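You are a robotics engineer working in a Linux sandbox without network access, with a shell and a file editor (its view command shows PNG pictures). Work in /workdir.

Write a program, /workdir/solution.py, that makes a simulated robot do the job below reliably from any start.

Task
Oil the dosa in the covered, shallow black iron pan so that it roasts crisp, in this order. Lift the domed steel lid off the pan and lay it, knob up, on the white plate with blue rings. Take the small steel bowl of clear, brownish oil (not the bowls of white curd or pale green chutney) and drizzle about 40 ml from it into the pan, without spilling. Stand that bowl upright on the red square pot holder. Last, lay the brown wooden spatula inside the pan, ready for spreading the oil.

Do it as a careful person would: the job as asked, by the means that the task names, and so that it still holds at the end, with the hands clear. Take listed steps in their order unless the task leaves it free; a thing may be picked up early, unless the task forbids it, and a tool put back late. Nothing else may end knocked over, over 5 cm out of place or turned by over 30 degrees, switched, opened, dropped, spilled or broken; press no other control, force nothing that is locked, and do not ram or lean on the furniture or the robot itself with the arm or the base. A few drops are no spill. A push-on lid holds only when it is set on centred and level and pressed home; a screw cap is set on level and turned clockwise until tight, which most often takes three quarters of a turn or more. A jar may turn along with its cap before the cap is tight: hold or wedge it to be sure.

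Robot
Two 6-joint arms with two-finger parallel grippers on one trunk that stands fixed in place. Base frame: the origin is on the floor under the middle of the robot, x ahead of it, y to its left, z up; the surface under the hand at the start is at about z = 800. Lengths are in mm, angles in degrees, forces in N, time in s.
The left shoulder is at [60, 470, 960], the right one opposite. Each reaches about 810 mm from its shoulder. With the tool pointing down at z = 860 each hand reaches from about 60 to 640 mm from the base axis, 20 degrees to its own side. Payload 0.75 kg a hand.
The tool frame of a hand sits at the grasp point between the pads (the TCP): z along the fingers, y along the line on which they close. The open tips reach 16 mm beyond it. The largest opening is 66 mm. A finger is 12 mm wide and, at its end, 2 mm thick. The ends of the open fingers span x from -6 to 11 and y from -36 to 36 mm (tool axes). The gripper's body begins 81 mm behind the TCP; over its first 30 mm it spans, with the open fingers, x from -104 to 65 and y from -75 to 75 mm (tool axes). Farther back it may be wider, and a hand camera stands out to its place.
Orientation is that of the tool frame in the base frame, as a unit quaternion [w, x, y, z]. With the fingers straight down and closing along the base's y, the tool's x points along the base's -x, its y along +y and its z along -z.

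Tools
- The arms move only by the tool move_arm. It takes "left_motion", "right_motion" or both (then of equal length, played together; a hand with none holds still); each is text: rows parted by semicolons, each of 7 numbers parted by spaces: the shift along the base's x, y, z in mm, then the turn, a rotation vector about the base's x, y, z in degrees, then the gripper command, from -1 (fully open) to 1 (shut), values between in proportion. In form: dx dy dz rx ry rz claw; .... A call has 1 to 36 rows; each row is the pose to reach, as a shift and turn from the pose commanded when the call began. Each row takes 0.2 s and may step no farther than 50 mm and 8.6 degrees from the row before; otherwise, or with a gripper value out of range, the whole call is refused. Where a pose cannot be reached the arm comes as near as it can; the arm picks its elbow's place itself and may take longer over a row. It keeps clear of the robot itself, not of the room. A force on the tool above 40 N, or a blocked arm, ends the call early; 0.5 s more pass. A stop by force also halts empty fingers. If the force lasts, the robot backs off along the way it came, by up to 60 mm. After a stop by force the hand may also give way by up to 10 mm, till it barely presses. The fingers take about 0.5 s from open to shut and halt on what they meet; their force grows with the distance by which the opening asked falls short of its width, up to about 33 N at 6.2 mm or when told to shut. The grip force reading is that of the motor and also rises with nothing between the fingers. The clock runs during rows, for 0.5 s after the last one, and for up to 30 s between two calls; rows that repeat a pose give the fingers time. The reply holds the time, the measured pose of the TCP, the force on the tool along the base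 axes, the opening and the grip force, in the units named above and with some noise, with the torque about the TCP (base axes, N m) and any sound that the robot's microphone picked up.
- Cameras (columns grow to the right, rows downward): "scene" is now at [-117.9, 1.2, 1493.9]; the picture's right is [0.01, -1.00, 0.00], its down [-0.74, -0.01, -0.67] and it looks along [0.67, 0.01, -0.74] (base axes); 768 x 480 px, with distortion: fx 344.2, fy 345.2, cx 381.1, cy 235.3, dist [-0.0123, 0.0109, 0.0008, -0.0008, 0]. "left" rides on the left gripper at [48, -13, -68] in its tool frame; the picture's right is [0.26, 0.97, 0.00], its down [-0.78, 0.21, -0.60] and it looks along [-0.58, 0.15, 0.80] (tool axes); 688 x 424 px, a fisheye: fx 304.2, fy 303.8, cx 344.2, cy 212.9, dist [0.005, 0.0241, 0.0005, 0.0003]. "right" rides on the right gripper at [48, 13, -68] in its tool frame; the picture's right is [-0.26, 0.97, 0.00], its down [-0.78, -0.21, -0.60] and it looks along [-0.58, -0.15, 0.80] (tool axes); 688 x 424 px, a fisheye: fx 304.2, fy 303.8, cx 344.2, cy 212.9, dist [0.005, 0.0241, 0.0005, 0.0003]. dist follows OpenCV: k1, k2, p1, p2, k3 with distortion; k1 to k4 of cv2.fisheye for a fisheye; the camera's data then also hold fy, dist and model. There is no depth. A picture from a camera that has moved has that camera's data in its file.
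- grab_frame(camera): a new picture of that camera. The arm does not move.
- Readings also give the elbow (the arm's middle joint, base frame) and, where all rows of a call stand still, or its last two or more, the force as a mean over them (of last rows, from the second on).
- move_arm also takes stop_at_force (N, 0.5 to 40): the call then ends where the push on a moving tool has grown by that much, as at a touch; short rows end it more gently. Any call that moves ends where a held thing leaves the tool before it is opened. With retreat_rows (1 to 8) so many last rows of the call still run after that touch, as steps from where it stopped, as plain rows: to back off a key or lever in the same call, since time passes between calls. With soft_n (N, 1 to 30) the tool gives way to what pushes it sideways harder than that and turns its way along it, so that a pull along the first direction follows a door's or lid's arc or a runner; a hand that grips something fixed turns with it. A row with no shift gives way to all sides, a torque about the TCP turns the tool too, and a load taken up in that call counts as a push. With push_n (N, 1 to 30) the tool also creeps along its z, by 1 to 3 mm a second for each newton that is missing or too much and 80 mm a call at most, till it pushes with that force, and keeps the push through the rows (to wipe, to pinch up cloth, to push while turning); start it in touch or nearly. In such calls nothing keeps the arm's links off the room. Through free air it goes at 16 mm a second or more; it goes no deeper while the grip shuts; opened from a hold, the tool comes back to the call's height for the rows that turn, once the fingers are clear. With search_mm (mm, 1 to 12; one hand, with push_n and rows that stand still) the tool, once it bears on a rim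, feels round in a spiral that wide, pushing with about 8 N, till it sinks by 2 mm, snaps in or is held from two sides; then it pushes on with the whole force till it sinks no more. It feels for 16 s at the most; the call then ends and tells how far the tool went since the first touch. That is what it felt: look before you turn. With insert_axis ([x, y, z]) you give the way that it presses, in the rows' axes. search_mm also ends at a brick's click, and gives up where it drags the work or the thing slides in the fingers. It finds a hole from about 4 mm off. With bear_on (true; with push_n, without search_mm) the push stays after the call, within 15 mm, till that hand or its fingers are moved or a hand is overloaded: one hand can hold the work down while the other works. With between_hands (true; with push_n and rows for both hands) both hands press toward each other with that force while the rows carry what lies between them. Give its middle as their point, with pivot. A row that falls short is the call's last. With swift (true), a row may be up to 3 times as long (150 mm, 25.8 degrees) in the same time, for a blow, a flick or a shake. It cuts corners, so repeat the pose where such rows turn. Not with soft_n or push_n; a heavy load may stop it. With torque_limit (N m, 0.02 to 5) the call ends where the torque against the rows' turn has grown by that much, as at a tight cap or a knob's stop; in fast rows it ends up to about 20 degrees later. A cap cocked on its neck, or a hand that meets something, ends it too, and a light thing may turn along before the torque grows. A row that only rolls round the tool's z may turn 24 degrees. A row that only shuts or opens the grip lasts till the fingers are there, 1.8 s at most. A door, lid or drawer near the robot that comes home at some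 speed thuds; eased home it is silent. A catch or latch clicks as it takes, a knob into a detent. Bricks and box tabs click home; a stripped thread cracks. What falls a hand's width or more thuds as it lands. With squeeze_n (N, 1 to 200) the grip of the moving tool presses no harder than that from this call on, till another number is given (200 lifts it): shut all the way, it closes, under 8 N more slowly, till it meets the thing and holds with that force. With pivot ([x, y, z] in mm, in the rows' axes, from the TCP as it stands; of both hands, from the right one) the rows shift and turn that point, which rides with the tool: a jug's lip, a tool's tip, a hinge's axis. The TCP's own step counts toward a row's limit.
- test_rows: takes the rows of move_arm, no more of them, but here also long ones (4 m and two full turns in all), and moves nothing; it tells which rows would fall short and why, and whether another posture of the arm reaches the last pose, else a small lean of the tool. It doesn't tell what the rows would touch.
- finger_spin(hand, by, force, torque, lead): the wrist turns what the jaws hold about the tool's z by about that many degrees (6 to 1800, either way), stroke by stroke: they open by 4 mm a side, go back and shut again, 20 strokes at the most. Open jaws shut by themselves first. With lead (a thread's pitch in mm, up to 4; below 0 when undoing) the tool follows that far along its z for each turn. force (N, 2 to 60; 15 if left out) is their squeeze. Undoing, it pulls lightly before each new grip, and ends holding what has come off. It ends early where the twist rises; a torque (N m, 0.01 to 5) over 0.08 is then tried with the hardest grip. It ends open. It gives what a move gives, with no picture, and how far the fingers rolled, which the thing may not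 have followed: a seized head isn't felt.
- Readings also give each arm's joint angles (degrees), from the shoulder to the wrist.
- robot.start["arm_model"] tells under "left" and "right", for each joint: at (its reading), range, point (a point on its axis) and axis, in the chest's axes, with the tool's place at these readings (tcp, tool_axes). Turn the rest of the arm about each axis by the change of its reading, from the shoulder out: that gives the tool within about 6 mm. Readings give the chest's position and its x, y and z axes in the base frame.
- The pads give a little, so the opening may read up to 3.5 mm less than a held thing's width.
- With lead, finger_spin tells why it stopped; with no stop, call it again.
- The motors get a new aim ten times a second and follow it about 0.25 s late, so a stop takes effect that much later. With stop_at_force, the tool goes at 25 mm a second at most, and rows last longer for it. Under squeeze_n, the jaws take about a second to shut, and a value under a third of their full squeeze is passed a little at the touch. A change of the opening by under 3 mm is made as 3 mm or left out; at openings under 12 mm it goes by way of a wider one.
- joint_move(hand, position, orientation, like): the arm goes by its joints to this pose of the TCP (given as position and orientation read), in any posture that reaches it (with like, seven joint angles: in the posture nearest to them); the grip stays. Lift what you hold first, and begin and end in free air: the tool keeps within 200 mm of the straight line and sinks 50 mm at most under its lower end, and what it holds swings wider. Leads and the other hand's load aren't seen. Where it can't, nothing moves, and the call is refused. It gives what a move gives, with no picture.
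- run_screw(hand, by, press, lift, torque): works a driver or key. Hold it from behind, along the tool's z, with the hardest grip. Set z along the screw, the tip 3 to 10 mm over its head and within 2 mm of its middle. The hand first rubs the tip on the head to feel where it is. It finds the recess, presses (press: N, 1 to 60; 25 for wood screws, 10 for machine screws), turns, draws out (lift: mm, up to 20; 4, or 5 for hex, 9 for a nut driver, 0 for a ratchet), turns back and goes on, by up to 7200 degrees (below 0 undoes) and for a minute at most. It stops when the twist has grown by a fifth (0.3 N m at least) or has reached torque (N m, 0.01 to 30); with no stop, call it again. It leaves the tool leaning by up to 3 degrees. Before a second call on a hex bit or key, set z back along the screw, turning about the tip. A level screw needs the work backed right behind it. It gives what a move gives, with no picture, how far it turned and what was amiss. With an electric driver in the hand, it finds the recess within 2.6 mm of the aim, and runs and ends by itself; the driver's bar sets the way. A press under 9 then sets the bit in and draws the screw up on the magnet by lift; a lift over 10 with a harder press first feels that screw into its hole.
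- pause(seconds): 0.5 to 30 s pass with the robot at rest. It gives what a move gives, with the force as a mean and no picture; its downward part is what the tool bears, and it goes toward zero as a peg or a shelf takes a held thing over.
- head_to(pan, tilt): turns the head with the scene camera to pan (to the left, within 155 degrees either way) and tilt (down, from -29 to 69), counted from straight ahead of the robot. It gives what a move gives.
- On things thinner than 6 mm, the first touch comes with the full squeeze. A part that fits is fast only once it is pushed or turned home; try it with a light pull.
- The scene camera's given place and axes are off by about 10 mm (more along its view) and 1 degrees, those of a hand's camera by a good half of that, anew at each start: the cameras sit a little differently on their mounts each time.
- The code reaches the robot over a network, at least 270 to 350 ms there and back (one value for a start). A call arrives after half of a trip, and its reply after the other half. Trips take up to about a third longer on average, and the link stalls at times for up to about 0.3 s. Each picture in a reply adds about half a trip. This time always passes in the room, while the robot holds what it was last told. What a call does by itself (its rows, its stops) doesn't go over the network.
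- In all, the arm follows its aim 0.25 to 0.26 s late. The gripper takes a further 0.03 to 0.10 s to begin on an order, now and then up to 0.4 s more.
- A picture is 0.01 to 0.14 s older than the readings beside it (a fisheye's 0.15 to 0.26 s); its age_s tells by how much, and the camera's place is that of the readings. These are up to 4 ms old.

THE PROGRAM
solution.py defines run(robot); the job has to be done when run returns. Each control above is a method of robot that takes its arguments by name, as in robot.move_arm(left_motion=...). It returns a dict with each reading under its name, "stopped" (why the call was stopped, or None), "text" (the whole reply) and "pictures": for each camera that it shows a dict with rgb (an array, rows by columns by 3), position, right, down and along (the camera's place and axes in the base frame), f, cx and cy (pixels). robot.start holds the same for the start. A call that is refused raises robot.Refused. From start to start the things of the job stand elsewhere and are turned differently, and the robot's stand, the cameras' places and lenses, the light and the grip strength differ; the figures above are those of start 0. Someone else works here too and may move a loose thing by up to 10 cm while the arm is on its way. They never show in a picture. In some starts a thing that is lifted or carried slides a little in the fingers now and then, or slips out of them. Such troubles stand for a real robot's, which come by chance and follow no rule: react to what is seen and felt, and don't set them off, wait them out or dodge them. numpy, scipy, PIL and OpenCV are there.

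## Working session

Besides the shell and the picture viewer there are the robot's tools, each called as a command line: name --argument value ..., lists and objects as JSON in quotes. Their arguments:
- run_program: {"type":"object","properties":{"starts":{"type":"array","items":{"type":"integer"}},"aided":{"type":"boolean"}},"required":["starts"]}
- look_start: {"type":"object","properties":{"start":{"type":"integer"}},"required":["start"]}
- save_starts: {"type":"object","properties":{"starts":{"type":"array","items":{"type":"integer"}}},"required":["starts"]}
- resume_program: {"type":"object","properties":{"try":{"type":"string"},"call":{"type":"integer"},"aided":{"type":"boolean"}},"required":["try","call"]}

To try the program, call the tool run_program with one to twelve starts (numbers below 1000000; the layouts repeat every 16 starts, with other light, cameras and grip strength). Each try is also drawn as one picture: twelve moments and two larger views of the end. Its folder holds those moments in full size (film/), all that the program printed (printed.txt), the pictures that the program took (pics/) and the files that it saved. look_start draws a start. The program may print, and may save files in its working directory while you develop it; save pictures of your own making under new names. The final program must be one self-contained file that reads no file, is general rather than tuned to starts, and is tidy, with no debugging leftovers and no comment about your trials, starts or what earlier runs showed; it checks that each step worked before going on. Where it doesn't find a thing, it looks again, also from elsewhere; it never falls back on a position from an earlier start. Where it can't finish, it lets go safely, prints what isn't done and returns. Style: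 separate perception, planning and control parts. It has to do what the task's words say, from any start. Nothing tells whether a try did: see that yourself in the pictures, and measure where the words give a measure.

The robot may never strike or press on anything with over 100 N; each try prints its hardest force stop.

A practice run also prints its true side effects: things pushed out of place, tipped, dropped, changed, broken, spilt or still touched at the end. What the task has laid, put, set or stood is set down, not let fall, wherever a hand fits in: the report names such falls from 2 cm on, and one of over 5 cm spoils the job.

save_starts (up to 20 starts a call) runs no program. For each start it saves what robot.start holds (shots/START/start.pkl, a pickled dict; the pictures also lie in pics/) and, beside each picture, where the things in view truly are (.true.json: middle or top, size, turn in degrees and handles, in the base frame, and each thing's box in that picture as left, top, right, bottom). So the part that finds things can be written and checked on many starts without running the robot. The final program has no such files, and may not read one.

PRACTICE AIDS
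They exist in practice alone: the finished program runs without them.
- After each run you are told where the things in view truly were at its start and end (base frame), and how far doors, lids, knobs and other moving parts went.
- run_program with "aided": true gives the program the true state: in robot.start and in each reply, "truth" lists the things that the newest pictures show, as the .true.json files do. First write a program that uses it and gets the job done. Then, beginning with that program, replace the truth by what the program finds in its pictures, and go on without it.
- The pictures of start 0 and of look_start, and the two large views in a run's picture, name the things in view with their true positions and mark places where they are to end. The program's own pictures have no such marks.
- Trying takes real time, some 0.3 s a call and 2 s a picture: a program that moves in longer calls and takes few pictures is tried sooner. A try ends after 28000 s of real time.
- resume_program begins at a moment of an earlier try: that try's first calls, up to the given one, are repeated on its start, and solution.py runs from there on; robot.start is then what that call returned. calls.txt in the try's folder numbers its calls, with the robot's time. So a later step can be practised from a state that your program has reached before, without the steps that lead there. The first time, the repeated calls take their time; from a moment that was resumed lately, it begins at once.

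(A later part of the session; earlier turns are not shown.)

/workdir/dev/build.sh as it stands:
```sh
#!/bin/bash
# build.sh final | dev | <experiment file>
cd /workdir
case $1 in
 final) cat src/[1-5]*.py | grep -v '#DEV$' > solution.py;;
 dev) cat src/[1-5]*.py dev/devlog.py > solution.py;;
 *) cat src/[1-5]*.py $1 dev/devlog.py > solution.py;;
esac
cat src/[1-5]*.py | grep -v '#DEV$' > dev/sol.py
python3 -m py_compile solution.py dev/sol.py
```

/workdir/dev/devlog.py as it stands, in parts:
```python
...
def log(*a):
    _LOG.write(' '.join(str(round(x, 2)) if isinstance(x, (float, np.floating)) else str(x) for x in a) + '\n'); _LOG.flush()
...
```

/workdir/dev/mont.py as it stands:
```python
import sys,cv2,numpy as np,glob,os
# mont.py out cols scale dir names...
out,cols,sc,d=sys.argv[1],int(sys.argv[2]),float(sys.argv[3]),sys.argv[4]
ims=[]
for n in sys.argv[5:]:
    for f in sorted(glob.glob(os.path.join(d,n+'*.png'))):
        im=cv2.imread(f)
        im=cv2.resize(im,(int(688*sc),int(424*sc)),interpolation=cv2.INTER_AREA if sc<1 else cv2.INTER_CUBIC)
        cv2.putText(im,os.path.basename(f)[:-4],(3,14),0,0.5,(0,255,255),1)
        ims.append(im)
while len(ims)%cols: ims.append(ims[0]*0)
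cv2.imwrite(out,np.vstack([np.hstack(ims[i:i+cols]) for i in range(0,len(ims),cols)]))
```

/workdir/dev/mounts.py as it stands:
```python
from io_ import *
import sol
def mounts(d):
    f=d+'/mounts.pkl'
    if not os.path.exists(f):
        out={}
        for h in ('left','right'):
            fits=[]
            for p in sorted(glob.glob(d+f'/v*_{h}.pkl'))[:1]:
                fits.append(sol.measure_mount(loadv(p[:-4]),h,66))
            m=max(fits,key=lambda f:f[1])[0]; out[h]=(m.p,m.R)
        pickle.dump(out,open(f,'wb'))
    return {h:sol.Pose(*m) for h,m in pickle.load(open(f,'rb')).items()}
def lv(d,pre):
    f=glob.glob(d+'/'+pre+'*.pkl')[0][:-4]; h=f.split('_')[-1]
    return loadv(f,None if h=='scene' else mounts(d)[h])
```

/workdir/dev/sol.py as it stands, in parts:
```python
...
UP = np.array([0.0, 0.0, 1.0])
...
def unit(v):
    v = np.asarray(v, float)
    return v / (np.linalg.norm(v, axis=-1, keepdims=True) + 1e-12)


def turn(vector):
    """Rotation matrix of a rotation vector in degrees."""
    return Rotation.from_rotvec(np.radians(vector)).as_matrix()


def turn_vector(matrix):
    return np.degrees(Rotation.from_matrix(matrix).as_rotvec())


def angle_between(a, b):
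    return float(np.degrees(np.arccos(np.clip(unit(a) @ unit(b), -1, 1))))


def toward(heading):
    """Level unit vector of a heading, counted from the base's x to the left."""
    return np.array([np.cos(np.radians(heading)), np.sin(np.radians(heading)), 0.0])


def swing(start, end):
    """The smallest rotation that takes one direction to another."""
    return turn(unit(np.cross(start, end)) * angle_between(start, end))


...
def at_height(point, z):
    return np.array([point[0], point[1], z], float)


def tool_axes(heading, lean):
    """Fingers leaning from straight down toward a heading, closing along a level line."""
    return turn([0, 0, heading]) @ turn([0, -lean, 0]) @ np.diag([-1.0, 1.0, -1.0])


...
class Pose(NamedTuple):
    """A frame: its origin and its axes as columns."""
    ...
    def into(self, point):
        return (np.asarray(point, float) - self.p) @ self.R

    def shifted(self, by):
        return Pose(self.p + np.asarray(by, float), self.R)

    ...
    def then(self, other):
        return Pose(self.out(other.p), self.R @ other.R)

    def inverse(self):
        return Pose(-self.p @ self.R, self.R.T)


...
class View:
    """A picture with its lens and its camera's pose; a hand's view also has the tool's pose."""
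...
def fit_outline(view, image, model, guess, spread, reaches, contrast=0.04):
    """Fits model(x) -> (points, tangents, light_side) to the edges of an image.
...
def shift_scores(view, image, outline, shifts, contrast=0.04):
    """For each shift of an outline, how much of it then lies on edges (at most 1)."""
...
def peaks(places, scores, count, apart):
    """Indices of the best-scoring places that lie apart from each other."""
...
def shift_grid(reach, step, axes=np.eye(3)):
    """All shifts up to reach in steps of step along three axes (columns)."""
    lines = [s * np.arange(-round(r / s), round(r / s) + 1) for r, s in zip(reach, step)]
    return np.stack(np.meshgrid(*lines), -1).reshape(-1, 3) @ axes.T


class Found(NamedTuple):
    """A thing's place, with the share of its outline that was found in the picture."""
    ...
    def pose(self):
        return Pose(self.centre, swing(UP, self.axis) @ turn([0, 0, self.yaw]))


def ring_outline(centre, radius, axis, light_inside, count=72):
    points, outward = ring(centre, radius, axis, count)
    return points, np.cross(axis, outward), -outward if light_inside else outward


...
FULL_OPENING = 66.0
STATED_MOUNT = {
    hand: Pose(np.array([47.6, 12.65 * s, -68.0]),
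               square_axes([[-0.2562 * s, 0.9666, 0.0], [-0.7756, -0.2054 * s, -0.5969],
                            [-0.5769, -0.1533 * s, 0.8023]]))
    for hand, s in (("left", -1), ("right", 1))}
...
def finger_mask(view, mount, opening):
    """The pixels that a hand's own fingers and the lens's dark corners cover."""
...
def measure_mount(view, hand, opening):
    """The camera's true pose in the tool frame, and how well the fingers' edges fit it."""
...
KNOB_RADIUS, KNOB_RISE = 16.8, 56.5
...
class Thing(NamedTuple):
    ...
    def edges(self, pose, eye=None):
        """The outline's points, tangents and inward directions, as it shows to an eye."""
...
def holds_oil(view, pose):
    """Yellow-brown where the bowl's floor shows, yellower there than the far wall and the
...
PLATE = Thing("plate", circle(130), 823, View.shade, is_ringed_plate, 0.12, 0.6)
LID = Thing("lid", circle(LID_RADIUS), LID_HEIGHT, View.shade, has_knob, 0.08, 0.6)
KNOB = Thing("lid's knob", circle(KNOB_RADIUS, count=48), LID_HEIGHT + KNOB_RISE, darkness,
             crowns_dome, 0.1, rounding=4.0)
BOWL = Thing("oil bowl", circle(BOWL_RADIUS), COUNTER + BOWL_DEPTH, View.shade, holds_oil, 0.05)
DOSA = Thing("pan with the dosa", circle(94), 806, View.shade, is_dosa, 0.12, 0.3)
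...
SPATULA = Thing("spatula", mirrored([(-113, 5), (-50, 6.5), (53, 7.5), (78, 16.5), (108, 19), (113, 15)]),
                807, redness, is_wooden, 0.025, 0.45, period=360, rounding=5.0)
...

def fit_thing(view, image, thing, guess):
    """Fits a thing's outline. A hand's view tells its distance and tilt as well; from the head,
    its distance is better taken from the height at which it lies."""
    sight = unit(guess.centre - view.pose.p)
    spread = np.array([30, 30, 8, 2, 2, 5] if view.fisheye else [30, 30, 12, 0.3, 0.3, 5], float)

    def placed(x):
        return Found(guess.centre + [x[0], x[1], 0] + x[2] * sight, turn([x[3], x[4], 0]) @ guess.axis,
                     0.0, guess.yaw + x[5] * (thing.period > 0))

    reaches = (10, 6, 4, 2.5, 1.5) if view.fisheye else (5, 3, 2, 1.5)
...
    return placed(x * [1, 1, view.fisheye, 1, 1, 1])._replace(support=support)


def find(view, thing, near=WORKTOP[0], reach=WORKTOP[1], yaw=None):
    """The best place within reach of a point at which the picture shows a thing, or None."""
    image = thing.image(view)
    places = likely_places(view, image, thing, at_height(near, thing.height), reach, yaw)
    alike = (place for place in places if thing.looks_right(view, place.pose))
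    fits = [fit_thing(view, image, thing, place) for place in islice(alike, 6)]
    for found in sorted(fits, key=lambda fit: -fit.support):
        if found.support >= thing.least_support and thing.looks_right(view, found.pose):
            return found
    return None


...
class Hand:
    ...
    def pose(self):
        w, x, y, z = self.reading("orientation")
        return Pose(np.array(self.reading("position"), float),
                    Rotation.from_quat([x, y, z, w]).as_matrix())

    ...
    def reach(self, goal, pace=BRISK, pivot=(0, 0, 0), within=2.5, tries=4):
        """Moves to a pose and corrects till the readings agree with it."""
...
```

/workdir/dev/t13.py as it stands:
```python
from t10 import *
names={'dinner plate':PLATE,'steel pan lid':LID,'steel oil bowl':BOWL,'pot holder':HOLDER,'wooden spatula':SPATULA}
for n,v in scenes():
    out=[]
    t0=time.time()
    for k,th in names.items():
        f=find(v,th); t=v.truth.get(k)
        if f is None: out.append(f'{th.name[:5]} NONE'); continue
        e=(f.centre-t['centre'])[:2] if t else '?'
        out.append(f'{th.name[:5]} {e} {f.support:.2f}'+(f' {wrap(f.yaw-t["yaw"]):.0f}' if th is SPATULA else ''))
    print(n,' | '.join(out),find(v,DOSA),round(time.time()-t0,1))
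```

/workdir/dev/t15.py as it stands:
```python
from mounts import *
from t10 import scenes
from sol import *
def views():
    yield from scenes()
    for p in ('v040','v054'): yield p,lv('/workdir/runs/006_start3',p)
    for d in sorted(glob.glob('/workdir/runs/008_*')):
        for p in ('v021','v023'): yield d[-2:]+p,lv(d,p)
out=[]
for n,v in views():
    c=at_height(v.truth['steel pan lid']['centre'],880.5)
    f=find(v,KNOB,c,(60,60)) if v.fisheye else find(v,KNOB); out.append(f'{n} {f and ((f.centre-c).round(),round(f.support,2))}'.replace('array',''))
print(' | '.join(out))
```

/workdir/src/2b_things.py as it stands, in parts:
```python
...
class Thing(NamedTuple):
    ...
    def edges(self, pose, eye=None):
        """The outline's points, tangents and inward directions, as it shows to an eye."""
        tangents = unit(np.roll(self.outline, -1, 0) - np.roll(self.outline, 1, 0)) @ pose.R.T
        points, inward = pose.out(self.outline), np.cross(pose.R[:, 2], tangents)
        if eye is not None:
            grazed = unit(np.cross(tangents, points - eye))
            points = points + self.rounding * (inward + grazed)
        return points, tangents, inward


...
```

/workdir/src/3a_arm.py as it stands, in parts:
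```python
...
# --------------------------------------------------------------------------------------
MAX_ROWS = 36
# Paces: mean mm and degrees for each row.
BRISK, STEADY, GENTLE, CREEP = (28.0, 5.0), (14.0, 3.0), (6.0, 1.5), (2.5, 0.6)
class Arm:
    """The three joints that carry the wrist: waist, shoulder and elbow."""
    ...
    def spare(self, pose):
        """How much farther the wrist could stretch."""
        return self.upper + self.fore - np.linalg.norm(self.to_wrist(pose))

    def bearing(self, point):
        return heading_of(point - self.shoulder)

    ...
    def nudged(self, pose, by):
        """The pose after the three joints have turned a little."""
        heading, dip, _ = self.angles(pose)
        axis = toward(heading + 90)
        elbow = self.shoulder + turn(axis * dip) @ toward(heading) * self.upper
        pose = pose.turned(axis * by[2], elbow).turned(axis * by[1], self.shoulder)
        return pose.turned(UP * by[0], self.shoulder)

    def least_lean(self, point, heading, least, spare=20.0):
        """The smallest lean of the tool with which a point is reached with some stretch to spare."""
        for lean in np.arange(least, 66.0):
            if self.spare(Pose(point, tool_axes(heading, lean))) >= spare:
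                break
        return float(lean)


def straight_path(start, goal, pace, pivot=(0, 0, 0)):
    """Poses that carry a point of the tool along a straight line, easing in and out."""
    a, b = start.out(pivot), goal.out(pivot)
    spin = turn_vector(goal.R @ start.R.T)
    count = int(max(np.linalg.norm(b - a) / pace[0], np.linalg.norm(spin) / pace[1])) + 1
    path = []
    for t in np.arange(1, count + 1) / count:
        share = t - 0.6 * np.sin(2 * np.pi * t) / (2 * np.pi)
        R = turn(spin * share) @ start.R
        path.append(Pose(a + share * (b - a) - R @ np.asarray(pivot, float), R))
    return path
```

```bash
cd /workdir; sed -i 's/np.cross(tangents, points - eye)/np.cross(tangents, eye - points)/' src/2b_things.py; dev/build.sh final; cd dev; python3 t15.py & python3 t13.py | cut -c1-200 > /tmp/o13; wait; cut -d'|' -f4- /tmp/o13
```

```text
16 (([-18., -12.,   0.]), 0.83) | 17 (([-3., -6.,  0.]), 0.81) | 18 (([-4., 10.,  0.]), 0.81) | 21 (([-2., -2.,  0.]), 0.81) | 23 (([ -0., -16.,   0.]), 0.81) | 24 (([-11., -10.,   0.]), 0.83) | 26 (([-8.,  4.,  0.]), 0.81) | 30 (([-25.,   0.,   0.]), 0.81) | 0 (([115., -24.,   0.]), 0.58) | 1 (([ 19., -10.,   0.]), 0.79) | 2 (([-6., -4.,  0.]), 0.81) | 3 (([-12.,  16.,   0.]), 0.79) | 4 (([ -4., -10.,   0.]), 0.81) | 5 (([21.,  1.,  0.]), 0.81) | 6 (([ 2., -3.,  0.]), 0.81) | 7 (([ 212., -124.,    0.]), 0.69) | 8 (([15., -4.,  0.]), 0.81) | 9 (([  7., -13.,   0.]), 0.81) | 10 (([ 2., -1.,  0.]), 0.81) | 11 (([ 4., -3.,  0.]), 0.79) | 12 (([14., -6.,  0.]), 0.79) | 13 (([ -9., -16.,   0.]), 0.79) | 14 (([-21., -16.,   0.]), 0.83) | 15 (([-28.,  -8.,   0.]), 0.81) | v040 (([-11.,  10.,   0.]), 0.81) | v054 (([-11.,  10.,   0.]), 0.81) | 16v021 (([ 3.,  3., -6.]), 0.85) | 16v023 (([ 2.,  1., -4.]), 0.84) |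 17v021 (([-7.,  2., -3.]), 0.85) | 17v023 None | 18v021 (([ 1.,  0., -2.]), 0.87) | 18v023 None | 21v021 None | 21v023 None | 23v021 (([-2., -7.,  3.]), 0.81) | 23v023 (([  6., -12.,  -6.]), 0.66) | 24v021 (([ -6., -13.,   4.]), 0.84) | 24v023 (([  0., -15.,  -3.]), 0.61) | 26v021 (([-0.,  7., -3.]), 0.84) | 26v023 None | 30v021 (([-2., -0., -4.]), 0.84) | 30v023 (([-1.,  0., -3.]), 0.77)
 pot h [ -6.  -13.5] 0.94 | spatu [-14.6 -10.3] 0.65 0 None 14.5
 pot h [-9.3 -4. ] 0.83 | spatu [ 2.6 -9.5] 0.69 1 None 14.9
 pot h [ 6.2 -1.5] 0.87 | spatu [-0.6  5.2] 0.63 0 None 13.3
 pot h [  7.8 -10.3] 0.93 | spatu [-2.1 -0.5] 0.76 0 None 12.7
 pot h [ 14.6 -35.9] 0.94 | spatu [  6.7 -22.5] 0.72 1 None 12.3
 pot h [ 8.6 -6.3] 0.91 | spatu [-1.5 -5.4] 0.64 1 None 12.4
 pot h [-11.8  26.3] 0.82 | spatu [-0.3 17. ] 0.76 0 None 13.2
 pot h [-28.   15.5] 0.76 | spatu [-25.6   0.2] 0.77 -1 None 13.4
 pot h [19.2 -4.2] 0.64 | spatu [ 2.8 -3.8] 0.78 0 None 13.3
 pot h [ 14.7 -33. ] 0.75 | spatu [ 13.5 -27. ] 0.64 1 None 13.7
 pot h [ 4.3 -9.3] 0.92 | spatu [-9.5  3.2] 0.74 -1 None 14.5
 pot h [-25.1  22.7] 0.99 | spatu [-7.7 29.7] 0.87 0 None 13.1
 pot h [-16.7  -5.7] 0.79 | spatu [ -6.4 -12.2] 0.70 -0 None 13.5
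 pot h [ 36.3 -13.5] 0.81 | spatu [23.6 -5.8] 0.84 0 None 17.0
 pot h [-15.4  -7.9] 0.76 | spatu [-7.2 -5.7] 0.82 -2 None 17.5
 pot h [ 9.5 -6.8] 0.86 | spatu [3.4 6.3] 0.75 0 None 17.0
 pot h [ 27.  -12.6] 0.86 | spatu [10.7 -6.1] 0.61 -1 None 17.0
 pot h [ -4.3 -14.7] 0.86 | spatu [  9.  -16.1] 0.79 0 None 16.9
 pot h [ 3.5 10.7] 0.79 | spatu [ 6.5 -1.9] 0.80 1 None 18.2
 pot h [-15.6  -0.3] 0.94 | spatu [-8.5 -4.8] 0.78 -0 None 18.0
 pot h [ 10.4 -11.8] 0.88 | spatu [ 22.3 -16. ] 0.77 1 None 16.9
 pot h [-23.4  -6.2] 0.96 | spatu [-14.  -13.4] 0.71 -1 None 17.8
 pot h [-5.4 -5.9] 0.75 | spatu [-10.2 -23. ] 0.69 0 None 16.4
 pot h [-13.    3.4] 0.86 | spatu [-18.7  -8.4] 0.91 0 None 15.3
```

```bash
cd /workdir; python3 - <<'E'
s=open('src/2a_fit.py').read()
a=s.index('def ring_outline'); b=s.index('# ----',a)
s=s[:a]+s[b:]
open('src/2a_fit.py','w').write(s)
s=open('src/2b_things.py').read()
a=s.index('def fit_thing'); b=s.index('def find(')
s=s[:a]+'''def fit_thing(view, image, thing, guess, reaches, tilt=2.0):
    """Fits a thing's outline. A hand's view tells its distance and tilt as well; from the head,
    its distance is better taken from the height at which it lies."""
    sight = unit(guess.centre - view.pose.p)
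    spread = np.array([30, 30, 10, tilt, tilt, 5] if view.fisheye else [30, 30, 12, 0.3, 0.3, 5])

    def placed(x):
        return Found(guess.centre + [x[0], x[1], 0] + x[2] * sight, turn([x[3], x[4], 0]) @ guess.axis,
                     0.0, guess.yaw + x[5] * (thing.period > 0))

    x, support = fit_outline(view, image, lambda x: thing.edges(placed(x).pose, view.pose.p),
                             np.zeros(6), spread, reaches, thing.contrast)
    return placed(x * [1, 1, view.fisheye, 1, 1, 1])._replace(support=support)


def follow_up(view, thing, guess, reach, tilt=3.0):
    """The best fit of a thing near a guess in a hand's view; reach is across and along the sight."""
    sight = unit(guess.centre - view.pose.p)
    across = unit(np.cross(sight, guess.axis + [0.01, 0.0, 0.0]))
    distance = np.linalg.norm(guess.centre - view.pose.p)
    step = max(2.2 * distance / view.focal[0], reach[0] / 24)
    steps = [step, step, step * distance / np.abs(thing.outline).max()]
    shifts = shift_grid([reach[0], *reach], steps, np.stack([across, np.cross(sight, across), sight], 1))
    image = thing.image(view)
    coarse = cv2.GaussianBlur(image, (0, 0), 1.0)
    guesses = []
    for lean in (-tilt, 0, tilt):
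        leaning = guess._replace(axis=turn(across * lean) @ guess.axis)
        outline = [part[::2] for part in thing.edges(leaning.pose, view.pose.p)]
        scores = shift_scores(view, coarse, outline, shifts, thing.contrast)
        guesses += [leaning._replace(centre=guess.centre + shifts[i], support=scores[i])
                    for i in peaks(shifts, scores, 3, 3 * step)]
    guesses.sort(key=lambda found: -found.support)
    return max((fit_thing(view, image, thing, each, (5, 3.5, 2.5, 1.5), tilt) for each in guesses[:5]),
               key=lambda found: found.support)


'''+s[b:]
s=s.replace("    fits = [fit_thing(view, image, thing, place) for","    reaches = (10, 6, 4, 2.5, 1.5) if view.fisheye else (5, 3, 2, 1.5)\n    fits = [fit_thing(view, image, thing, place, reaches) for")
open('src/2b_things.py','w').write(s)
E
dev/build.sh final; cd dev; cat > t15.py <<'E'
from mounts import *
from sol import *
import time
for d in sorted(glob.glob('/workdir/runs/008_*')):
    out=[]; t0=time.time()
    for p in ('v021','v023'):
        v=lv(d,p); c=at_height(v.truth['steel pan lid']['centre'],880.5)
        f=follow_up(v,KNOB,Found(c,UP,0),(25,20),0.7); out.append(f'{(f.centre-c)} {f.support:.2f}')
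    for p in ('v011','v013'):
        v=lv(d,p); c=at_height(v.truth['steel oil bowl']['centre'],861)
        f=follow_up(v,BOWL,Found(c,UP,0),(25,20)); out.append(f'{(f.centre-c)} {f.axis[:2]*57} {f.support:.2f} {holds_oil(v,f.pose)}')
    for p in ('v016','v018'):
        v=lv(d,p); t=v.truth['wooden spatula']; c=np.array(t['centre'])
        f=find(v,SPATULA,c,(100,100),t['yaw']+4); out.append(f'{(f.centre-c)} {f.support:.2f}' if f else 'None')
    print(d[-2:],' | '.join(out),round(time.time()-t0,1))
E
python3 t15.py
```

```text
16 [ 2.5  2.6 -5.9] 0.85 | [ 1.6  1.1 -4.5] 0.84 | [  0.8 -11.3  -0.9] [-1.6  2.1] 0.99 True | [-6.9  4.5 -6. ] [0.2 1.6] 1.00 True | [ 9.2 -4.   3.5] 0.81 | [-7.5 -6.  -0.9] 0.87 4.4
17 [-6.7  1.8 -3.4] 0.87 | [-1.5  5.  -1.3] 0.73 | [-3.2  2.7  6.6] [-0.8 -2.3] 0.94 True | [ 2.3 -7.   5.3] [-0.6 -1.7] 0.94 True | [-1.2 -1.1 14.9] 0.87 | [ 5.7 -4.3  3.8] 0.87 4.3
18 [ 0.8  0.2 -2.1] 0.88 | [ 0.7  0.3 -1.4] 0.80 | [-6.3  1.2  2.4] [ 0.4 -1.2] 0.99 True | [ 1.8 -4.6  2.1] [-0.4 -0.9] 0.94 True | [-3.9 13.7  7.3] 0.97 | [2.  9.5 4.2] 0.91 4.2
21 [-4.1  7.4 -5.5] 0.82 | [ 0.3  7.5 -4. ] 0.76 | [-2.7  0.7  8.2] [-1.4 -1.9] 0.97 True | [-0.7 -5.3  5.2] [-0.7 -1.6] 0.90 True | [ 1.1 14.6  0.4] 0.97 | [ -0.  -53.3   5.9] 0.77 4.0
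23 [-1.9 -6.6  2.9] 0.82 | [-1.5 -5.   3.2] 0.78 | [-4.4 -3.9 -0.2] [-1.9  2.3] 0.97 True | [-4.   4.4 -2.9] [-1.7  2.7] 0.92 True | [ -0.1 -18.7   5.7] 0.87 | [-9.1  1.2  1.5] 0.66 3.9
24 [ -6.7 -13.1   4.3] 0.84 | [-4.3 -8.8  2.7] 0.81 | [-1.9  0.4  4.6] [-2.9  1. ] 0.98 True | [-2.3 -0.6  2.9] [-2.7  2. ] 0.94 True | [ -4.8 -12.9  12.1] 0.97 | [ -6.7 -14.4   3.5] 1.00 4.1
26 [-0.2  6.6 -3.1] 0.86 | [ 1.5  4.5 -2.5] 0.79 | [-6.  -8.  -7.4] [-1.2  4.3] 0.97 True | [-7.9  7.9 -9.5] [-1.1  3.9] 0.94 True | [-9.9 -1.3 -7.5] 0.98 | [-20.  -16.9   0.3] 0.71 4.1
30 [-2.7 -0.2 -2.8] 0.87 | [-0.7  0.2 -3.2] 0.77 | [-4.2 -7.3 -3.7] [-0.5  2.8] 0.99 True | [-9.2  9.9 -8. ] [0.6 1.9] 0.94 True | [-11.6 -22.9   3.3] 0.98 | [-12.3  -9.1  -1.4] 0.98 4.0
```

```bash
cd /workdir; python3 - <<'E'
s=open('src/3a_arm.py').read()
a=s.index('    def least_lean'); b=s.index('def straight_path')
s=s[:a].rstrip('\n')+'\n\n\n'+s[b:]
open('src/3a_arm.py','w').write(s)
E
cat > src/4_control.py <<'E'
# --------------------------------------------------------------------------------------
# Control: hands and head
# --------------------------------------------------------------------------------------
class Trouble(Exception):
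    """Something went wrong with a step; it may be worth another try."""


class Hand:
    """One arm with its gripper and camera, steered in closed loop on its readings."""

    def __init__(self, body, name):
        self.body, self.name = body, name
        self.side = 1 if name == "left" else -1
        self.arm = Arm(body.robot.start, name)
        self.mount = STATED_MOUNT[name]
        self.skew = np.eye(3)  # turns the tool's read axes into its true ones
        self.slack = np.zeros(3)  # where waist, shoulder and elbow stand in their play, -1 to 1
        self.claw = -1.0
        self.load = None  # the name of what the fingers hold

    def reading(self, what):
        return self.body.readings[f"{self.name}_{what}"]

    @property
    def pose(self):
        w, x, y, z = self.reading("orientation")
        return Pose(np.array(self.reading("position"), float),
                    self.skew @ Rotation.from_quat([x, y, z, w]).as_matrix())

    @property
    def opening(self):
        return self.reading("grip_width")

    def as_read(self, pose):
        return Pose(pose.p, self.skew.T @ pose.R)

    def leaning(self, point, heading, least, spare=20.0):
        """The pose at a point with the smallest lean that leaves the arm some stretch to spare."""
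        for lean in np.arange(least, 66.0):
            pose = Pose(np.asarray(point, float), tool_axes(heading, lean))
            if self.arm.spare(self.as_read(pose)) >= spare:
                break
        return pose

    def look(self):
        view = View(self.body.robot.grab_frame(camera=self.name)["pictures"][self.name])
        read = view.pose.then(STATED_MOUNT[self.name].inverse())
        view.pose = Pose(read.p, self.skew @ read.R).then(self.mount)
        view.hidden = finger_mask(view, self.mount, self.opening)
        return view

    def level_by(self, found):
        """Learns the hand's true tilt from a level thing that it has just seen; returns its place."""
        correction, tcp = swing(found.axis, UP), self.pose.p
        self.skew = correction @ self.skew
        return found._replace(centre=tcp + correction @ (found.centre - tcp), axis=UP)

    def _rows(self, path):
        """Rows for a path, led by the play of every joint that changes its direction."""
        start = self.as_read(self.pose)
        angles, slack = self.arm.angles(start), self.slack
        lead = self.arm.lead(start, slack)
        rows, last = [], np.zeros(6)
        for pose in map(self.as_read, path):
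            ahead = self.arm.angles(pose)
            slack = np.clip(slack + (ahead - angles) / 0.1, -1, 1)
            angles = ahead
            led = self.arm.nudged(pose, self.arm.lead(pose, slack) - lead)
            row = np.r_[led.p - start.p, turn_vector(led.R @ start.R.T)]
            parts = int(max(np.linalg.norm(row[:3] - last[:3]) / 48,
                            np.linalg.norm(row[3:] - last[3:]) / 8.3)) + 1
            rows += [last + (row - last) * k / parts for k in range(1, parts + 1)]
            last = row
        return rows, slack

    def _play(self, rows, **options):
        """Runs rows in as many calls as they need; tells why they were stopped, if they were."""
        done, stopped = np.zeros(6), None
        for first in range(0, len(rows), MAX_ROWS):
            chunk = rows[first:first + MAX_ROWS]
            text = ";".join(" ".join(f"{v:.2f}" for v in (
                *(row[:3] - done[:3]), *turn_vector(turn(row[3:]) @ turn(done[3:]).T), self.claw))
                for row in chunk)
            stopped = self.body.call("move_arm", **{f"{self.name}_motion": text}, **options).get("stopped")
            if self.load and self.opening < EMPTY_OPENING:
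                lost, self.load = self.load, None
                raise Trouble(f"the {lost} slipped out of the fingers")
            if stopped:
                break
            done = chunk[-1]
        return stopped

    def follow(self, path, rest=1, **options):
        rows, self.slack = self._rows(path)
        return self._play(rows + [rows[-1]] * rest, **options)

    def move(self, goal, pace=BRISK, pivot=(0, 0, 0)):
        stopped = self.follow(straight_path(self.pose, goal, pace, pivot))
        if stopped:
            raise Trouble(f"the {self.name} arm was stopped: {stopped}")

    def reach(self, goal, pace=BRISK, pivot=(0, 0, 0), within=2.5, tries=4):
        """Moves to a pose and corrects till the readings agree with it."""
        for _ in range(tries):
            self.move(goal, pace, pivot)
            if (np.linalg.norm(self.pose.p - goal.p) < within and
                    np.linalg.norm(turn_vector(self.pose.R @ goal.R.T)) < 0.5 * within):
                break

    def set_opening(self, width):
        self.claw = float(np.clip(1 - 2 * width / FULL_OPENING, -1, 1))
        self._play([np.zeros(6)] * 3)

    def grasp(self, name, narrowest, widest):
        self.set_opening(0)
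        if not narrowest <= self.opening <= widest:
            raise Trouble(f"the fingers missed the {name}")
        self.load = name

    def release(self, width=FULL_OPENING):
        self.load = None
        self.set_opening(width)


class Body:
    """The robot: two hands, the head's camera and the newest readings."""

    def __init__(self, robot):
        self.robot = robot
        self.readings = dict(robot.start)
        self.left, self.right = Hand(self, "left"), Hand(self, "right")

    def call(self, tool, **arguments):
        reply = getattr(self.robot, tool)(**arguments)
        self.readings.update(reply)
        return reply

    def look(self):
        return View(self.robot.grab_frame(camera="scene")["pictures"]["scene"])


E
sed -i 's/^MAX_ROWS = 36/MAX_ROWS = 36\nEMPTY_OPENING = 1.5/' src/3a_arm.py
cat > dev/e7.py <<'E'
def run(robot):
    B=Body(robot); L,R=B.left,B.right
    B.call('head_to',pan=0,tilt=47)
    for H in (L,R):
        s=H.side; park=Pose(np.array([300,460*s,1120.]),tool_axes(0,20))
        H.move(park)
        H.move(Pose(np.array([395,400 if s>0 else -310,1220.]),tool_axes(-12 if s>0 else 30,72)))
        v=View(robot.grab_frame(camera=H.name)['pictures'][H.name]); H.mount,sup=measure_mount(v,H.name,H.opening); log('mount',H.name,H.mount.p-STATED_MOUNT[H.name].p,sup)
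        H.move(park)
    v=B.look(); lid=find(v,LID); plate=find(v,PLATE); log(lid,plate)
    hp=L.arm.bearing(plate.centre)
    lean=15
    hd=L.arm.bearing(lid.centre); g=L.leaning(lid.centre+[0,0,80],hd,15); lean=angle_between(g.R[:,2],-UP)
    hp=hp*0.5+hd*0.5
    L.move(Pose(plate.centre+[0,0,190]-60*toward(hp),tool_axes(hp,lean)))
    ph=find(L.look(),PLATE,plate.centre,(130,130)); log(ph); ph=L.level_by(ph); log(ph); skew=L.skew
    L.move(Pose(lid.centre+[0,0,175]-45*toward(hd),g.R))
    v=L.look(); lh=find(v,LID,lid.centre,(130,130)); log(lh); lh=L.level_by(lh); log(lh)
    knob=lh._replace(centre=lh.centre+[0,0,KNOB_RISE])
    L.reach(Pose(knob.centre+[0,0,38],g.R),STEADY)
    knob=follow_up(L.look(),KNOB,knob,(25,15),0.7); log(knob)
    L.reach(Pose(knob.centre+[0,0,-2],g.R),GENTLE)
    k2=follow_up(L.look(),KNOB,knob,(12,10),0.7); log(k2, L.pose.into(k2.centre))
    L.grasp('lid',20,40); 
    k2=follow_up(L.look(),KNOB,knob,(12,10),0.7); log(k2, L.pose.into(k2.centre))
    L.reach(L.pose.shifted([0,0,32]),GENTLE,within=4)
    v=L.look(); k2=follow_up(v,KNOB,Found(L.pose.p+[0,0,2],UP,0),(12,10),0.7); log(k2, L.pose.into(k2.centre))
    log(follow_up(v,LID,Found(L.pose.p-[0,0,54],UP,0),(15,10),4))
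    L.skew=skew
    L.reach(Pose(ph.centre+[0,0,57+30],tool_axes(hp,lean)),STEADY,within=4); B.look(); L.look()
    log('target',ph.centre+[0,0,55])
    for i in range(3):
        L.follow(straight_path(L.pose,L.pose.shifted([0,0,-45 if i==0 else -15]),CREEP),stop_at_force=5)
    B.look()
    L.release(); L.move(L.pose.shifted([0,0,60]),STEADY); L.move(Pose(np.array([300,460,1120.]),tool_axes(0,20))); 
    v=B.look(); log(find(v,KNOB),find(v,PLATE),find(v,DOSA))
E
dev/build.sh dev/e7.py
```

```text
(no output)
```

run_program --starts '[16,18,23]' --aided true

```text
start 16: the program ran to its end; ended at 76 s after 36 calls; force stops 0; side effects: none; picture: runs/009_start16/film.png
truly, at the start (base frame, mm): steel pan lid middle [450.0, 50.0, 852.0], turned -90.0 degrees; dinner plate middle [430.0, 370.0, 812.0], turned -90.0 degrees; steel oil bowl middle [738.0, -116.0, 831.0], turned -90.0 degrees; iron dosa pan middle [450.0, 50.0, 813.0], turned -90.0 degrees; pot holder middle [478.0, -285.0, 806.0], turned 89.0 degrees; wooden spatula middle [303.0, -297.0, 807.0], turned -121.0 degrees; oil spoon middle [615.0, -150.0, 807.0], turned 82.0 degrees; right burner knob middle [638.0, 75.0, 881.0], turned to 0.0 degrees (shut 0.0, open 170.0)
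truly, at the end (base frame, mm): steel pan lid middle [426.0, 374.0, 851.0], turned -74.0 degrees; dinner plate middle [430.0, 370.0, 812.0], turned -90.0 degrees; steel oil bowl middle [738.0, -116.0, 831.0], turned -90.0 degrees; iron dosa pan middle [450.0, 50.0, 813.0], turned -90.0 degrees; pot holder middle [478.0, -285.0, 806.0], turned 89.0 degrees; wooden spatula middle [303.0, -297.0, 807.0], turned -121.0 degrees; iron turner middle [310.0, 541.0, 804.0], turned -90.0 degrees; dish cloth middle [353.0, -653.0, 801.0], its own corners [[274.0, -568.0, 801.0], [269.0, -727.0, 801.0], [428.0, -735.0, 801.0], [433.0, -575.0, 801.0]], 100% lying open; left burner knob middle [638.0, 533.0, 881.0], turned to 0.0 degrees (shut 0.0, open 170.0); middle burner knob middle [638.0, 307.0, 881.0], turned to 0.0 degrees (shut 0.0, open 170.0)
truly, parts that move: right burner knob turns from 0 (shut) to 170 (open) degrees: 0 at the start, 0 to 0 on the way, 0 at the end; left burner knob turns from 0 (shut) to 170 (open) degrees: 0 at the start, 0 to 0 on the way, 0 at the end; middle burner knob turns from 0 (shut) to 170 (open) degrees: 0 at the start, 0 to 0 on the way, 0 at the end

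start 18: the program ran to its end; ended at 79 s after 36 calls; force stops 0; side effects: none; picture: runs/009_start18/film.png
truly, at the start (base frame, mm): steel pan lid middle [450.0, 0.0, 852.0], turned -90.0 degrees; dinner plate middle [495.0, 400.0, 812.0], turned -93.0 degrees; steel oil bowl middle [738.0, -166.0, 831.0], turned -90.0 degrees; iron dosa pan middle [450.0, 0.0, 813.0], turned -90.0 degrees; pot holder middle [471.0, -303.0, 806.0], turned 54.0 degrees; wooden spatula middle [298.0, -419.0, 807.0], turned -72.0 degrees; right burner knob middle [638.0, 26.0, 881.0], turned to 0.0 degrees (shut 0.0, open 170.0); middle burner knob middle [638.0, 257.0, 881.0], turned to 0.0 degrees (shut 0.0, open 170.0)
truly, at the end (base frame, mm): steel pan lid middle [499.0, 397.0, 851.0], turned -69.0 degrees; dinner plate middle [495.0, 400.0, 812.0], turned -93.0 degrees; steel oil bowl middle [738.0, -166.0, 831.0], turned -90.0 degrees; iron dosa pan middle [450.0, 0.0, 813.0], turned -90.0 degrees; pot holder middle [471.0, -303.0, 806.0], turned 54.0 degrees; wooden spatula middle [298.0, -419.0, 807.0], turned -72.0 degrees; iron turner middle [310.0, 491.0, 804.0], turned -90.0 degrees; dish cloth middle [353.0, -703.0, 801.0], its own corners [[274.0, -618.0, 801.0], [269.0, -777.0, 801.0], [428.0, -784.0, 801.0], [433.0, -625.0, 801.0]], 100% lying open; left burner knob middle [638.0, 483.0, 881.0], turned to 0.0 degrees (shut 0.0, open 170.0)
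truly, parts that move: right burner knob turns from 0 (shut) to 170 (open) degrees: 0 at the start, 0 to 0 on the way, 0 at the end; middle burner knob turns from 0 (shut) to 170 (open) degrees: 0 at the start, 0 to 0 on the way, 0 at the end; left burner knob turns from 0 (shut) to 170 (open) degrees: 0 at the start, 0 to 0 on the way, 0 at the end

start 23: the program ran to its end; ended at 76 s after 36 calls; force stops 0; side effects: none; picture: runs/009_start23/film.png
truly, at the start (base frame, mm): steel pan lid middle [400.0, 0.0, 852.0], turned -90.0 degrees; dinner plate middle [380.0, 320.0, 812.0], turned -90.0 degrees; steel oil bowl middle [688.0, -166.0, 831.0], turned -90.0 degrees; iron dosa pan middle [400.0, 0.0, 813.0], turned -90.0 degrees; pot holder middle [449.0, -381.0, 806.0], turned 6.0 degrees; wooden spatula middle [271.0, -416.0, 807.0], turned 103.0 degrees; right burner knob middle [588.0, 25.0, 881.0], turned to 0.0 degrees (shut 0.0, open 170.0); oil spoon middle [565.0, -200.0, 807.0], turned 82.0 degrees; middle burner knob middle [588.0, 257.0, 881.0], turned to 0.0 degrees (shut 0.0, open 170.0)
truly, at the end (base frame, mm): steel pan lid middle [376.0, 319.0, 851.0], turned -76.0 degrees; dinner plate middle [380.0, 320.0, 812.0], turned -90.0 degrees; steel oil bowl middle [688.0, -166.0, 831.0], turned -90.0 degrees; iron dosa pan middle [400.0, 0.0, 813.0], turned -90.0 degrees; pot holder middle [449.0, -381.0, 806.0], turned 6.0 degrees; wooden spatula middle [271.0, -416.0, 807.0], turned 103.0 degrees; iron turner middle [260.0, 491.0, 804.0], turned -90.0 degrees; left burner knob middle [588.0, 483.0, 881.0], turned to 0.0 degrees (shut 0.0, open 170.0); dish cloth middle [303.0, -703.0, 801.0], its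 own corners [[224.0, -618.0, 801.0], [219.0, -777.0, 801.0], [378.0, -785.0, 801.0], [383.0, -625.0, 801.0]], 100% lying open; middle burner knob middle [588.0, 257.0, 881.0], turned to 0.0 degrees (shut 0.0, open 170.0); tongs middle [564.0, -645.0, 815.0], turned -90.0 degrees
truly, parts that move: right burner knob turns from 0 (shut) to 170 (open) degrees: 0 at the start, 0 to 0 on the way, 0 at the end; middle burner knob turns from 0 (shut) to 170 (open) degrees: 0 at the start, 0 to 0 on the way, 0 at the end; left burner knob turns from 0 (shut) to 170 (open) degrees: 0 at the start, 0 to 0 on the way, 0 at the end
```

```bash
cd /workdir; grep -h mount runs/009*/log.txt; sed -n '14,200p' runs/009_start16/log.txt | cut -c1-330; tail -22 runs/009_start18/log.txt | cut -c1-330; python3 dev/mont.py dev/a.png 3 0.75 runs/009_start16 v012 v018 v02 v03
```

```text
mount left [-11.1   7.2  15.2] 0.97
mount right [-7.9 -5.3 12.8] 1.0
mount left [-2.1  3.7 -5.6] 1.0
mount right [-9.3 -7.8 10.3] 1.0
mount left [-2.3 -5.1  3.7] 1.0
mount right [ 8.6  2.2 -9.2] 0.99
  #11 move l 8 t 30.8 [366.1, 385.4, 1011.8] hd -33.9 lean 14.4 yz -0.3 F [-8.5, 2.5, -1.3] w 65.9 0.0 q [12, -16, 117, 6, 65, -24] 
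  #12 pic left
Found(centre=array([428.2, 375.5, 822.8]), axis=array([ 0., -0.,  1.]), support=1.0, yaw=np.float64(0.0))
Found(centre=array([429.9, 373.8, 823.5]), axis=array([0., 0., 1.]), support=1.0, yaw=np.float64(0.0))
  #13 move l 13 t 35.5 [404.7, 72.7, 996.0] hd -49.4 lean 14.2 yz 0.1 F [-12.6, 15.5, -6.4] w 65.9 0.0 q [49, 24, 70, 0, 72, 0] 
  #14 pic left
Found(centre=array([452.6,  54. , 821.4]), axis=array([-0., -0.,  1.]), support=0.8890627347506009, yaw=np.float64(0.0))
Found(centre=array([450.9,  52.5, 821.1]), axis=array([0., 0., 1.]), support=0.8890627347506009, yaw=np.float64(0.0))
  #15 move l 8 t 38.6 [449.8, 54.6, 914.8] hd -48.9 lean 14.3 yz 0.6 F [-15.4, 15.5, -1.2] w 65.9 0.1 q [47, 37, 64, 0, 65, -2] 
  #16 move l 2 t 39.9 [452.8, 52.1, 916.4] hd -49.1 lean 14.2 yz 0.8 F [-17.2, 17.8, -2.3] w 65.9 0.1 q [47, 37, 63, 0, 66, -2] 
  #17 pic left
Found(centre=array([451.6,  49.9, 876.2]), axis=array([ 0., -0.,  1.]), support=0.9049058755238851, yaw=np.float64(0.0))
  #18 move l 9 t 43.4 [450.4, 48.7, 875.7] hd -49.7 lean 14.3 yz 0.9 F [1.1, -0.7, 5.4] w 65.9 0.0 q [47, 40, 67, 0, 60, -2] 
  #19 pic left
Found(centre=array([451.1,  50.9, 876.8]), axis=array([ 0., -0.,  1.]), support=0.7222367922465006, yaw=np.float64(0.0)) [ 0.9  2.  -1.3]
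  #20 move l 3 t 46.0 [451.2, 49.6, 874.9] hd -49.5 lean 14.2 yz 1.0 F [-2.3, 4.3, 5.2] w 30.2 25.8 q [47, 40, 67, 0, 60, -2] 
  #21 pic left
Found(centre=array([448.3,  52. , 878.2]), axis=array([0., 0., 1.]), support=0.8162782287597656, yaw=np.float64(0.0)) [ 2.7 -0.6 -4.1]
  #22 move l 7 t 49.2 [449.3, 49.1, 897.5] hd -49.6 lean 13.4 yz 0.9 F [-0.6, 1.2, -10.4] w 30.2 25.9 q [47, 39, 64, 0, 64, -2] 
  #23 move l 3 t 50.6 [452.3, 49.2, 906.6] hd -49.6 lean 14.1 yz 0.8 F [4.8, -6.3, -8.7] w 30.2 25.7 q [47, 38, 63, 0, 65, -3] 
  #24 pic left
Found(centre=array([459.1,  42.1, 904.7]), axis=array([ 0., -0.,  1.]), support=0.5442659204656427, yaw=np.float64(0.0)) [-9.   0.6  4.4]
Found(centre=array([456.6,  43.7, 855.9]), axis=array([0., 0., 1.]), support=0.7291666269302368, yaw=np.float64(0.0))
  #25 move l 25 t 58.4 [429.9, 372.3, 927.1] hd -33.6 lean 15.6 yz -1.0 F [15.2, -3.9, -3.7] w 30.2 25.9 q [11, 2, 116, 9, 49, -27] 
  #26 move l 3 t 59.9 [428.4, 373.3, 913.3] hd -34.2 lean 14.2 yz 0.4 F [2.2, 0.2, 5.0] w 30.2 25.8 q [12, 3, 117, 7, 47, -26] 
  #27 pic scene
  #28 pic left
target [429.9 373.8 878.5]
  #29 move l 20 t 65.2 [428.0, 372.4, 874.5] hd -34.3 lean 14.3 yz 0.4 F [-2.7, 0.6, -2.8] w 30.2 25.9 q [12, 7, 120, 8, 39, -27] stopped in row 18 (left hand): the force on the tool changed by as much as was asked; the commanded pose now lies on the row's line, as far along as the tool got stopped in row 18 (left hand): the for
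  #30 move l 8 t 66.8 [428.2, 372.6, 874.5] hd -34.3 lean 14.3 yz 0.6 F [-0.8, -0.4, -2.2] w 30.2 26.0 q [12, 7, 120, 8, 39, -27] stopped in row 4 (left hand): the force on the tool changed by as much as was asked; the commanded pose now lies on the row's line, as far along as the tool got stopped in row 4 (left hand): the force
  #31 move l 8 t 68.3 [427.8, 372.7, 874.5] hd -34.3 lean 14.2 yz 0.5 F [-1.2, 1.0, -1.2] w 30.2 25.6 q [12, 7, 120, 8, 40, -27] stopped in row 3 (left hand): the force on the tool changed by as much as was asked; the commanded pose now lies on the row's line, as far along as the tool got stopped in row 3 (left hand): the force 
  #32 pic scene
  #33 move l 3 t 70.4 [426.5, 371.9, 874.5] hd -34.3 lean 14.0 yz 0.2 F [-2.7, -0.4, -1.2] w 65.9 0.0 q [12, 7, 120, 8, 40, -28] 
  #34 move l 6 t 72.5 [428.3, 372.5, 936.7] hd -34.1 lean 14.4 yz 0.6 F [0.1, 1.6, -9.5] w 65.9 0.2 q [12, 1, 115, 6, 51, -25] 
  #35 move l 10 t 75.3 [305.8, 459.7, 1125.9] hd 0.1 lean 19.7 yz 1.3 F [1.8, -2.0, -8.7] w 65.9 0.0 q [4, -33, 110, -3, 84, 4] 
  #36 pic scene
Found(centre=array([410.3, 352.8, 880.5]), axis=array([0., 0., 1.]), support=0.8333333333333334, yaw=np.float64(0.0)) Found(centre=array([418. , 351.9, 823. ]), axis=array([0., 0., 1.]), support=1.0, yaw=np.float64(0.0)) Found(centre=array([435.3,  37.7, 806. ]), axis=array([-0., -0.,  1.]), support=0.9375, yaw=np.float64(0.0))
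  #20 pic left
Found(centre=array([448.4,   2.5, 881.6]), axis=array([-0., -0.,  1.]), support=0.8531708350548377, yaw=np.float64(0.0)) [ 2.4 -0.4 -4.8]
  #21 move l 7 t 49.9 [450.9, 0.2, 899.6] hd -50.1 lean 14.0 yz -0.2 F [-1.5, 1.4, -10.1] w 30.4 23.0 q [50, 48, 46, 0, 72, 0] 
  #22 move l 3 t 51.4 [451.1, -0.1, 907.3] hd -50.2 lean 14.6 yz -0.2 F [2.2, -0.5, -10.5] w 30.4 22.4 q [50, 48, 46, 0, 72, 0] 
  #23 pic left
Found(centre=array([449. ,   1.9, 910.8]), axis=array([-0.,  0.,  1.]), support=0.843504392183744, yaw=np.float64(0.0)) [ 1.9 -0.3 -4.2]
Found(centre=array([444.9,   5.6, 851.9]), axis=array([-0.1,  0.1,  1. ]), support=0.8854166269302368, yaw=np.float64(0.0))
  #24 move l 30 t 59.9 [490.4, 399.6, 926.1] hd -28.5 lean 15.7 yz -1.4 F [11.9, -1.9, -7.2] w 31.5 22.5 q [6, 11, 104, 9, 52, -27] 
  #25 move l 3 t 61.4 [494.5, 400.5, 914.5] hd -28.4 lean 15.5 yz -0.1 F [0.2, 1.3, 4.0] w 31.5 22.8 q [6, 12, 104, 8, 49, -26] 
  #26 move l 2 t 62.7 [494.1, 400.6, 910.9] hd -28.4 lean 15.5 yz -0.1 F [2.0, 1.5, 4.9] w 31.5 22.9 q [6, 12, 105, 8, 49, -26] 
  #27 pic scene
  #28 pic left
target [494.2 400.7 878. ]
  #29 move l 20 t 66.9 [493.9, 398.7, 887.7] hd -28.4 lean 15.5 yz 0.1 F [-8.0, 0.3, -4.6] w 31.5 22.7 q [7, 14, 107, 8, 45, -27] stopped in row 12 (left hand): the force on the tool changed by as much as was asked; the commanded pose now lies on the row's line, as far along as the tool got stopped in row 12 (left hand): the for
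  #30 move l 8 t 68.9 [495.2, 398.9, 887.4] hd -28.4 lean 16.0 yz 0.4 F [-3.5, 1.0, -3.8] w 31.5 22.3 q [7, 14, 107, 8, 44, -27] stopped in row 5 (left hand): the force on the tool changed by as much as was asked; the commanded pose now lies on the row's line, as far along as the tool got stopped in row 5 (left hand): the force 
  #31 move l 8 t 70.6 [495.6, 398.8, 887.2] hd -28.4 lean 16.1 yz 0.4 F [-3.3, -0.1, -2.2] w 31.5 22.6 q [7, 14, 107, 8, 44, -27] stopped in row 4 (left hand): the force on the tool changed by as much as was asked; the commanded pose now lies on the row's line, as far along as the tool got stopped in row 4 (left hand): the force
  #32 pic scene
  #33 move l 3 t 72.8 [495.2, 398.1, 887.4] hd -28.4 lean 16.1 yz 0.0 F [-3.3, -0.5, -1.7] w 65.9 0.1 q [7, 14, 107, 8, 44, -27] 
  #34 move l 6 t 74.8 [498.0, 397.5, 949.7] hd -28.6 lean 16.7 yz 0.2 F [0.1, 0.0, -10.2] w 65.9 0.1 q [7, 10, 101, 7, 54, -25] 
  #35 move l 11 t 77.9 [307.2, 460.5, 1129.5] hd 0.5 lean 20.3 yz 1.3 F [3.7, -0.8, -6.9] w 65.9 0.0 q [5, -33, 109, -3, 84, 5] 
  #36 pic scene
Found(centre=array([492.4, 411.6, 880.5]), axis=array([-0., -0.,  1.]), support=0.8541666666666666, yaw=np.float64(0.0)) Found(centre=array([492.2, 416.5, 823. ]), axis=array([-0., -0.,  1.]), support=1.0, yaw=np.float64(0.0)) Found(centre=array([449.6,  11.2, 806. ]), axis=array([-0., -0.,  1.]), support=0.8154169718424479, yaw
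```

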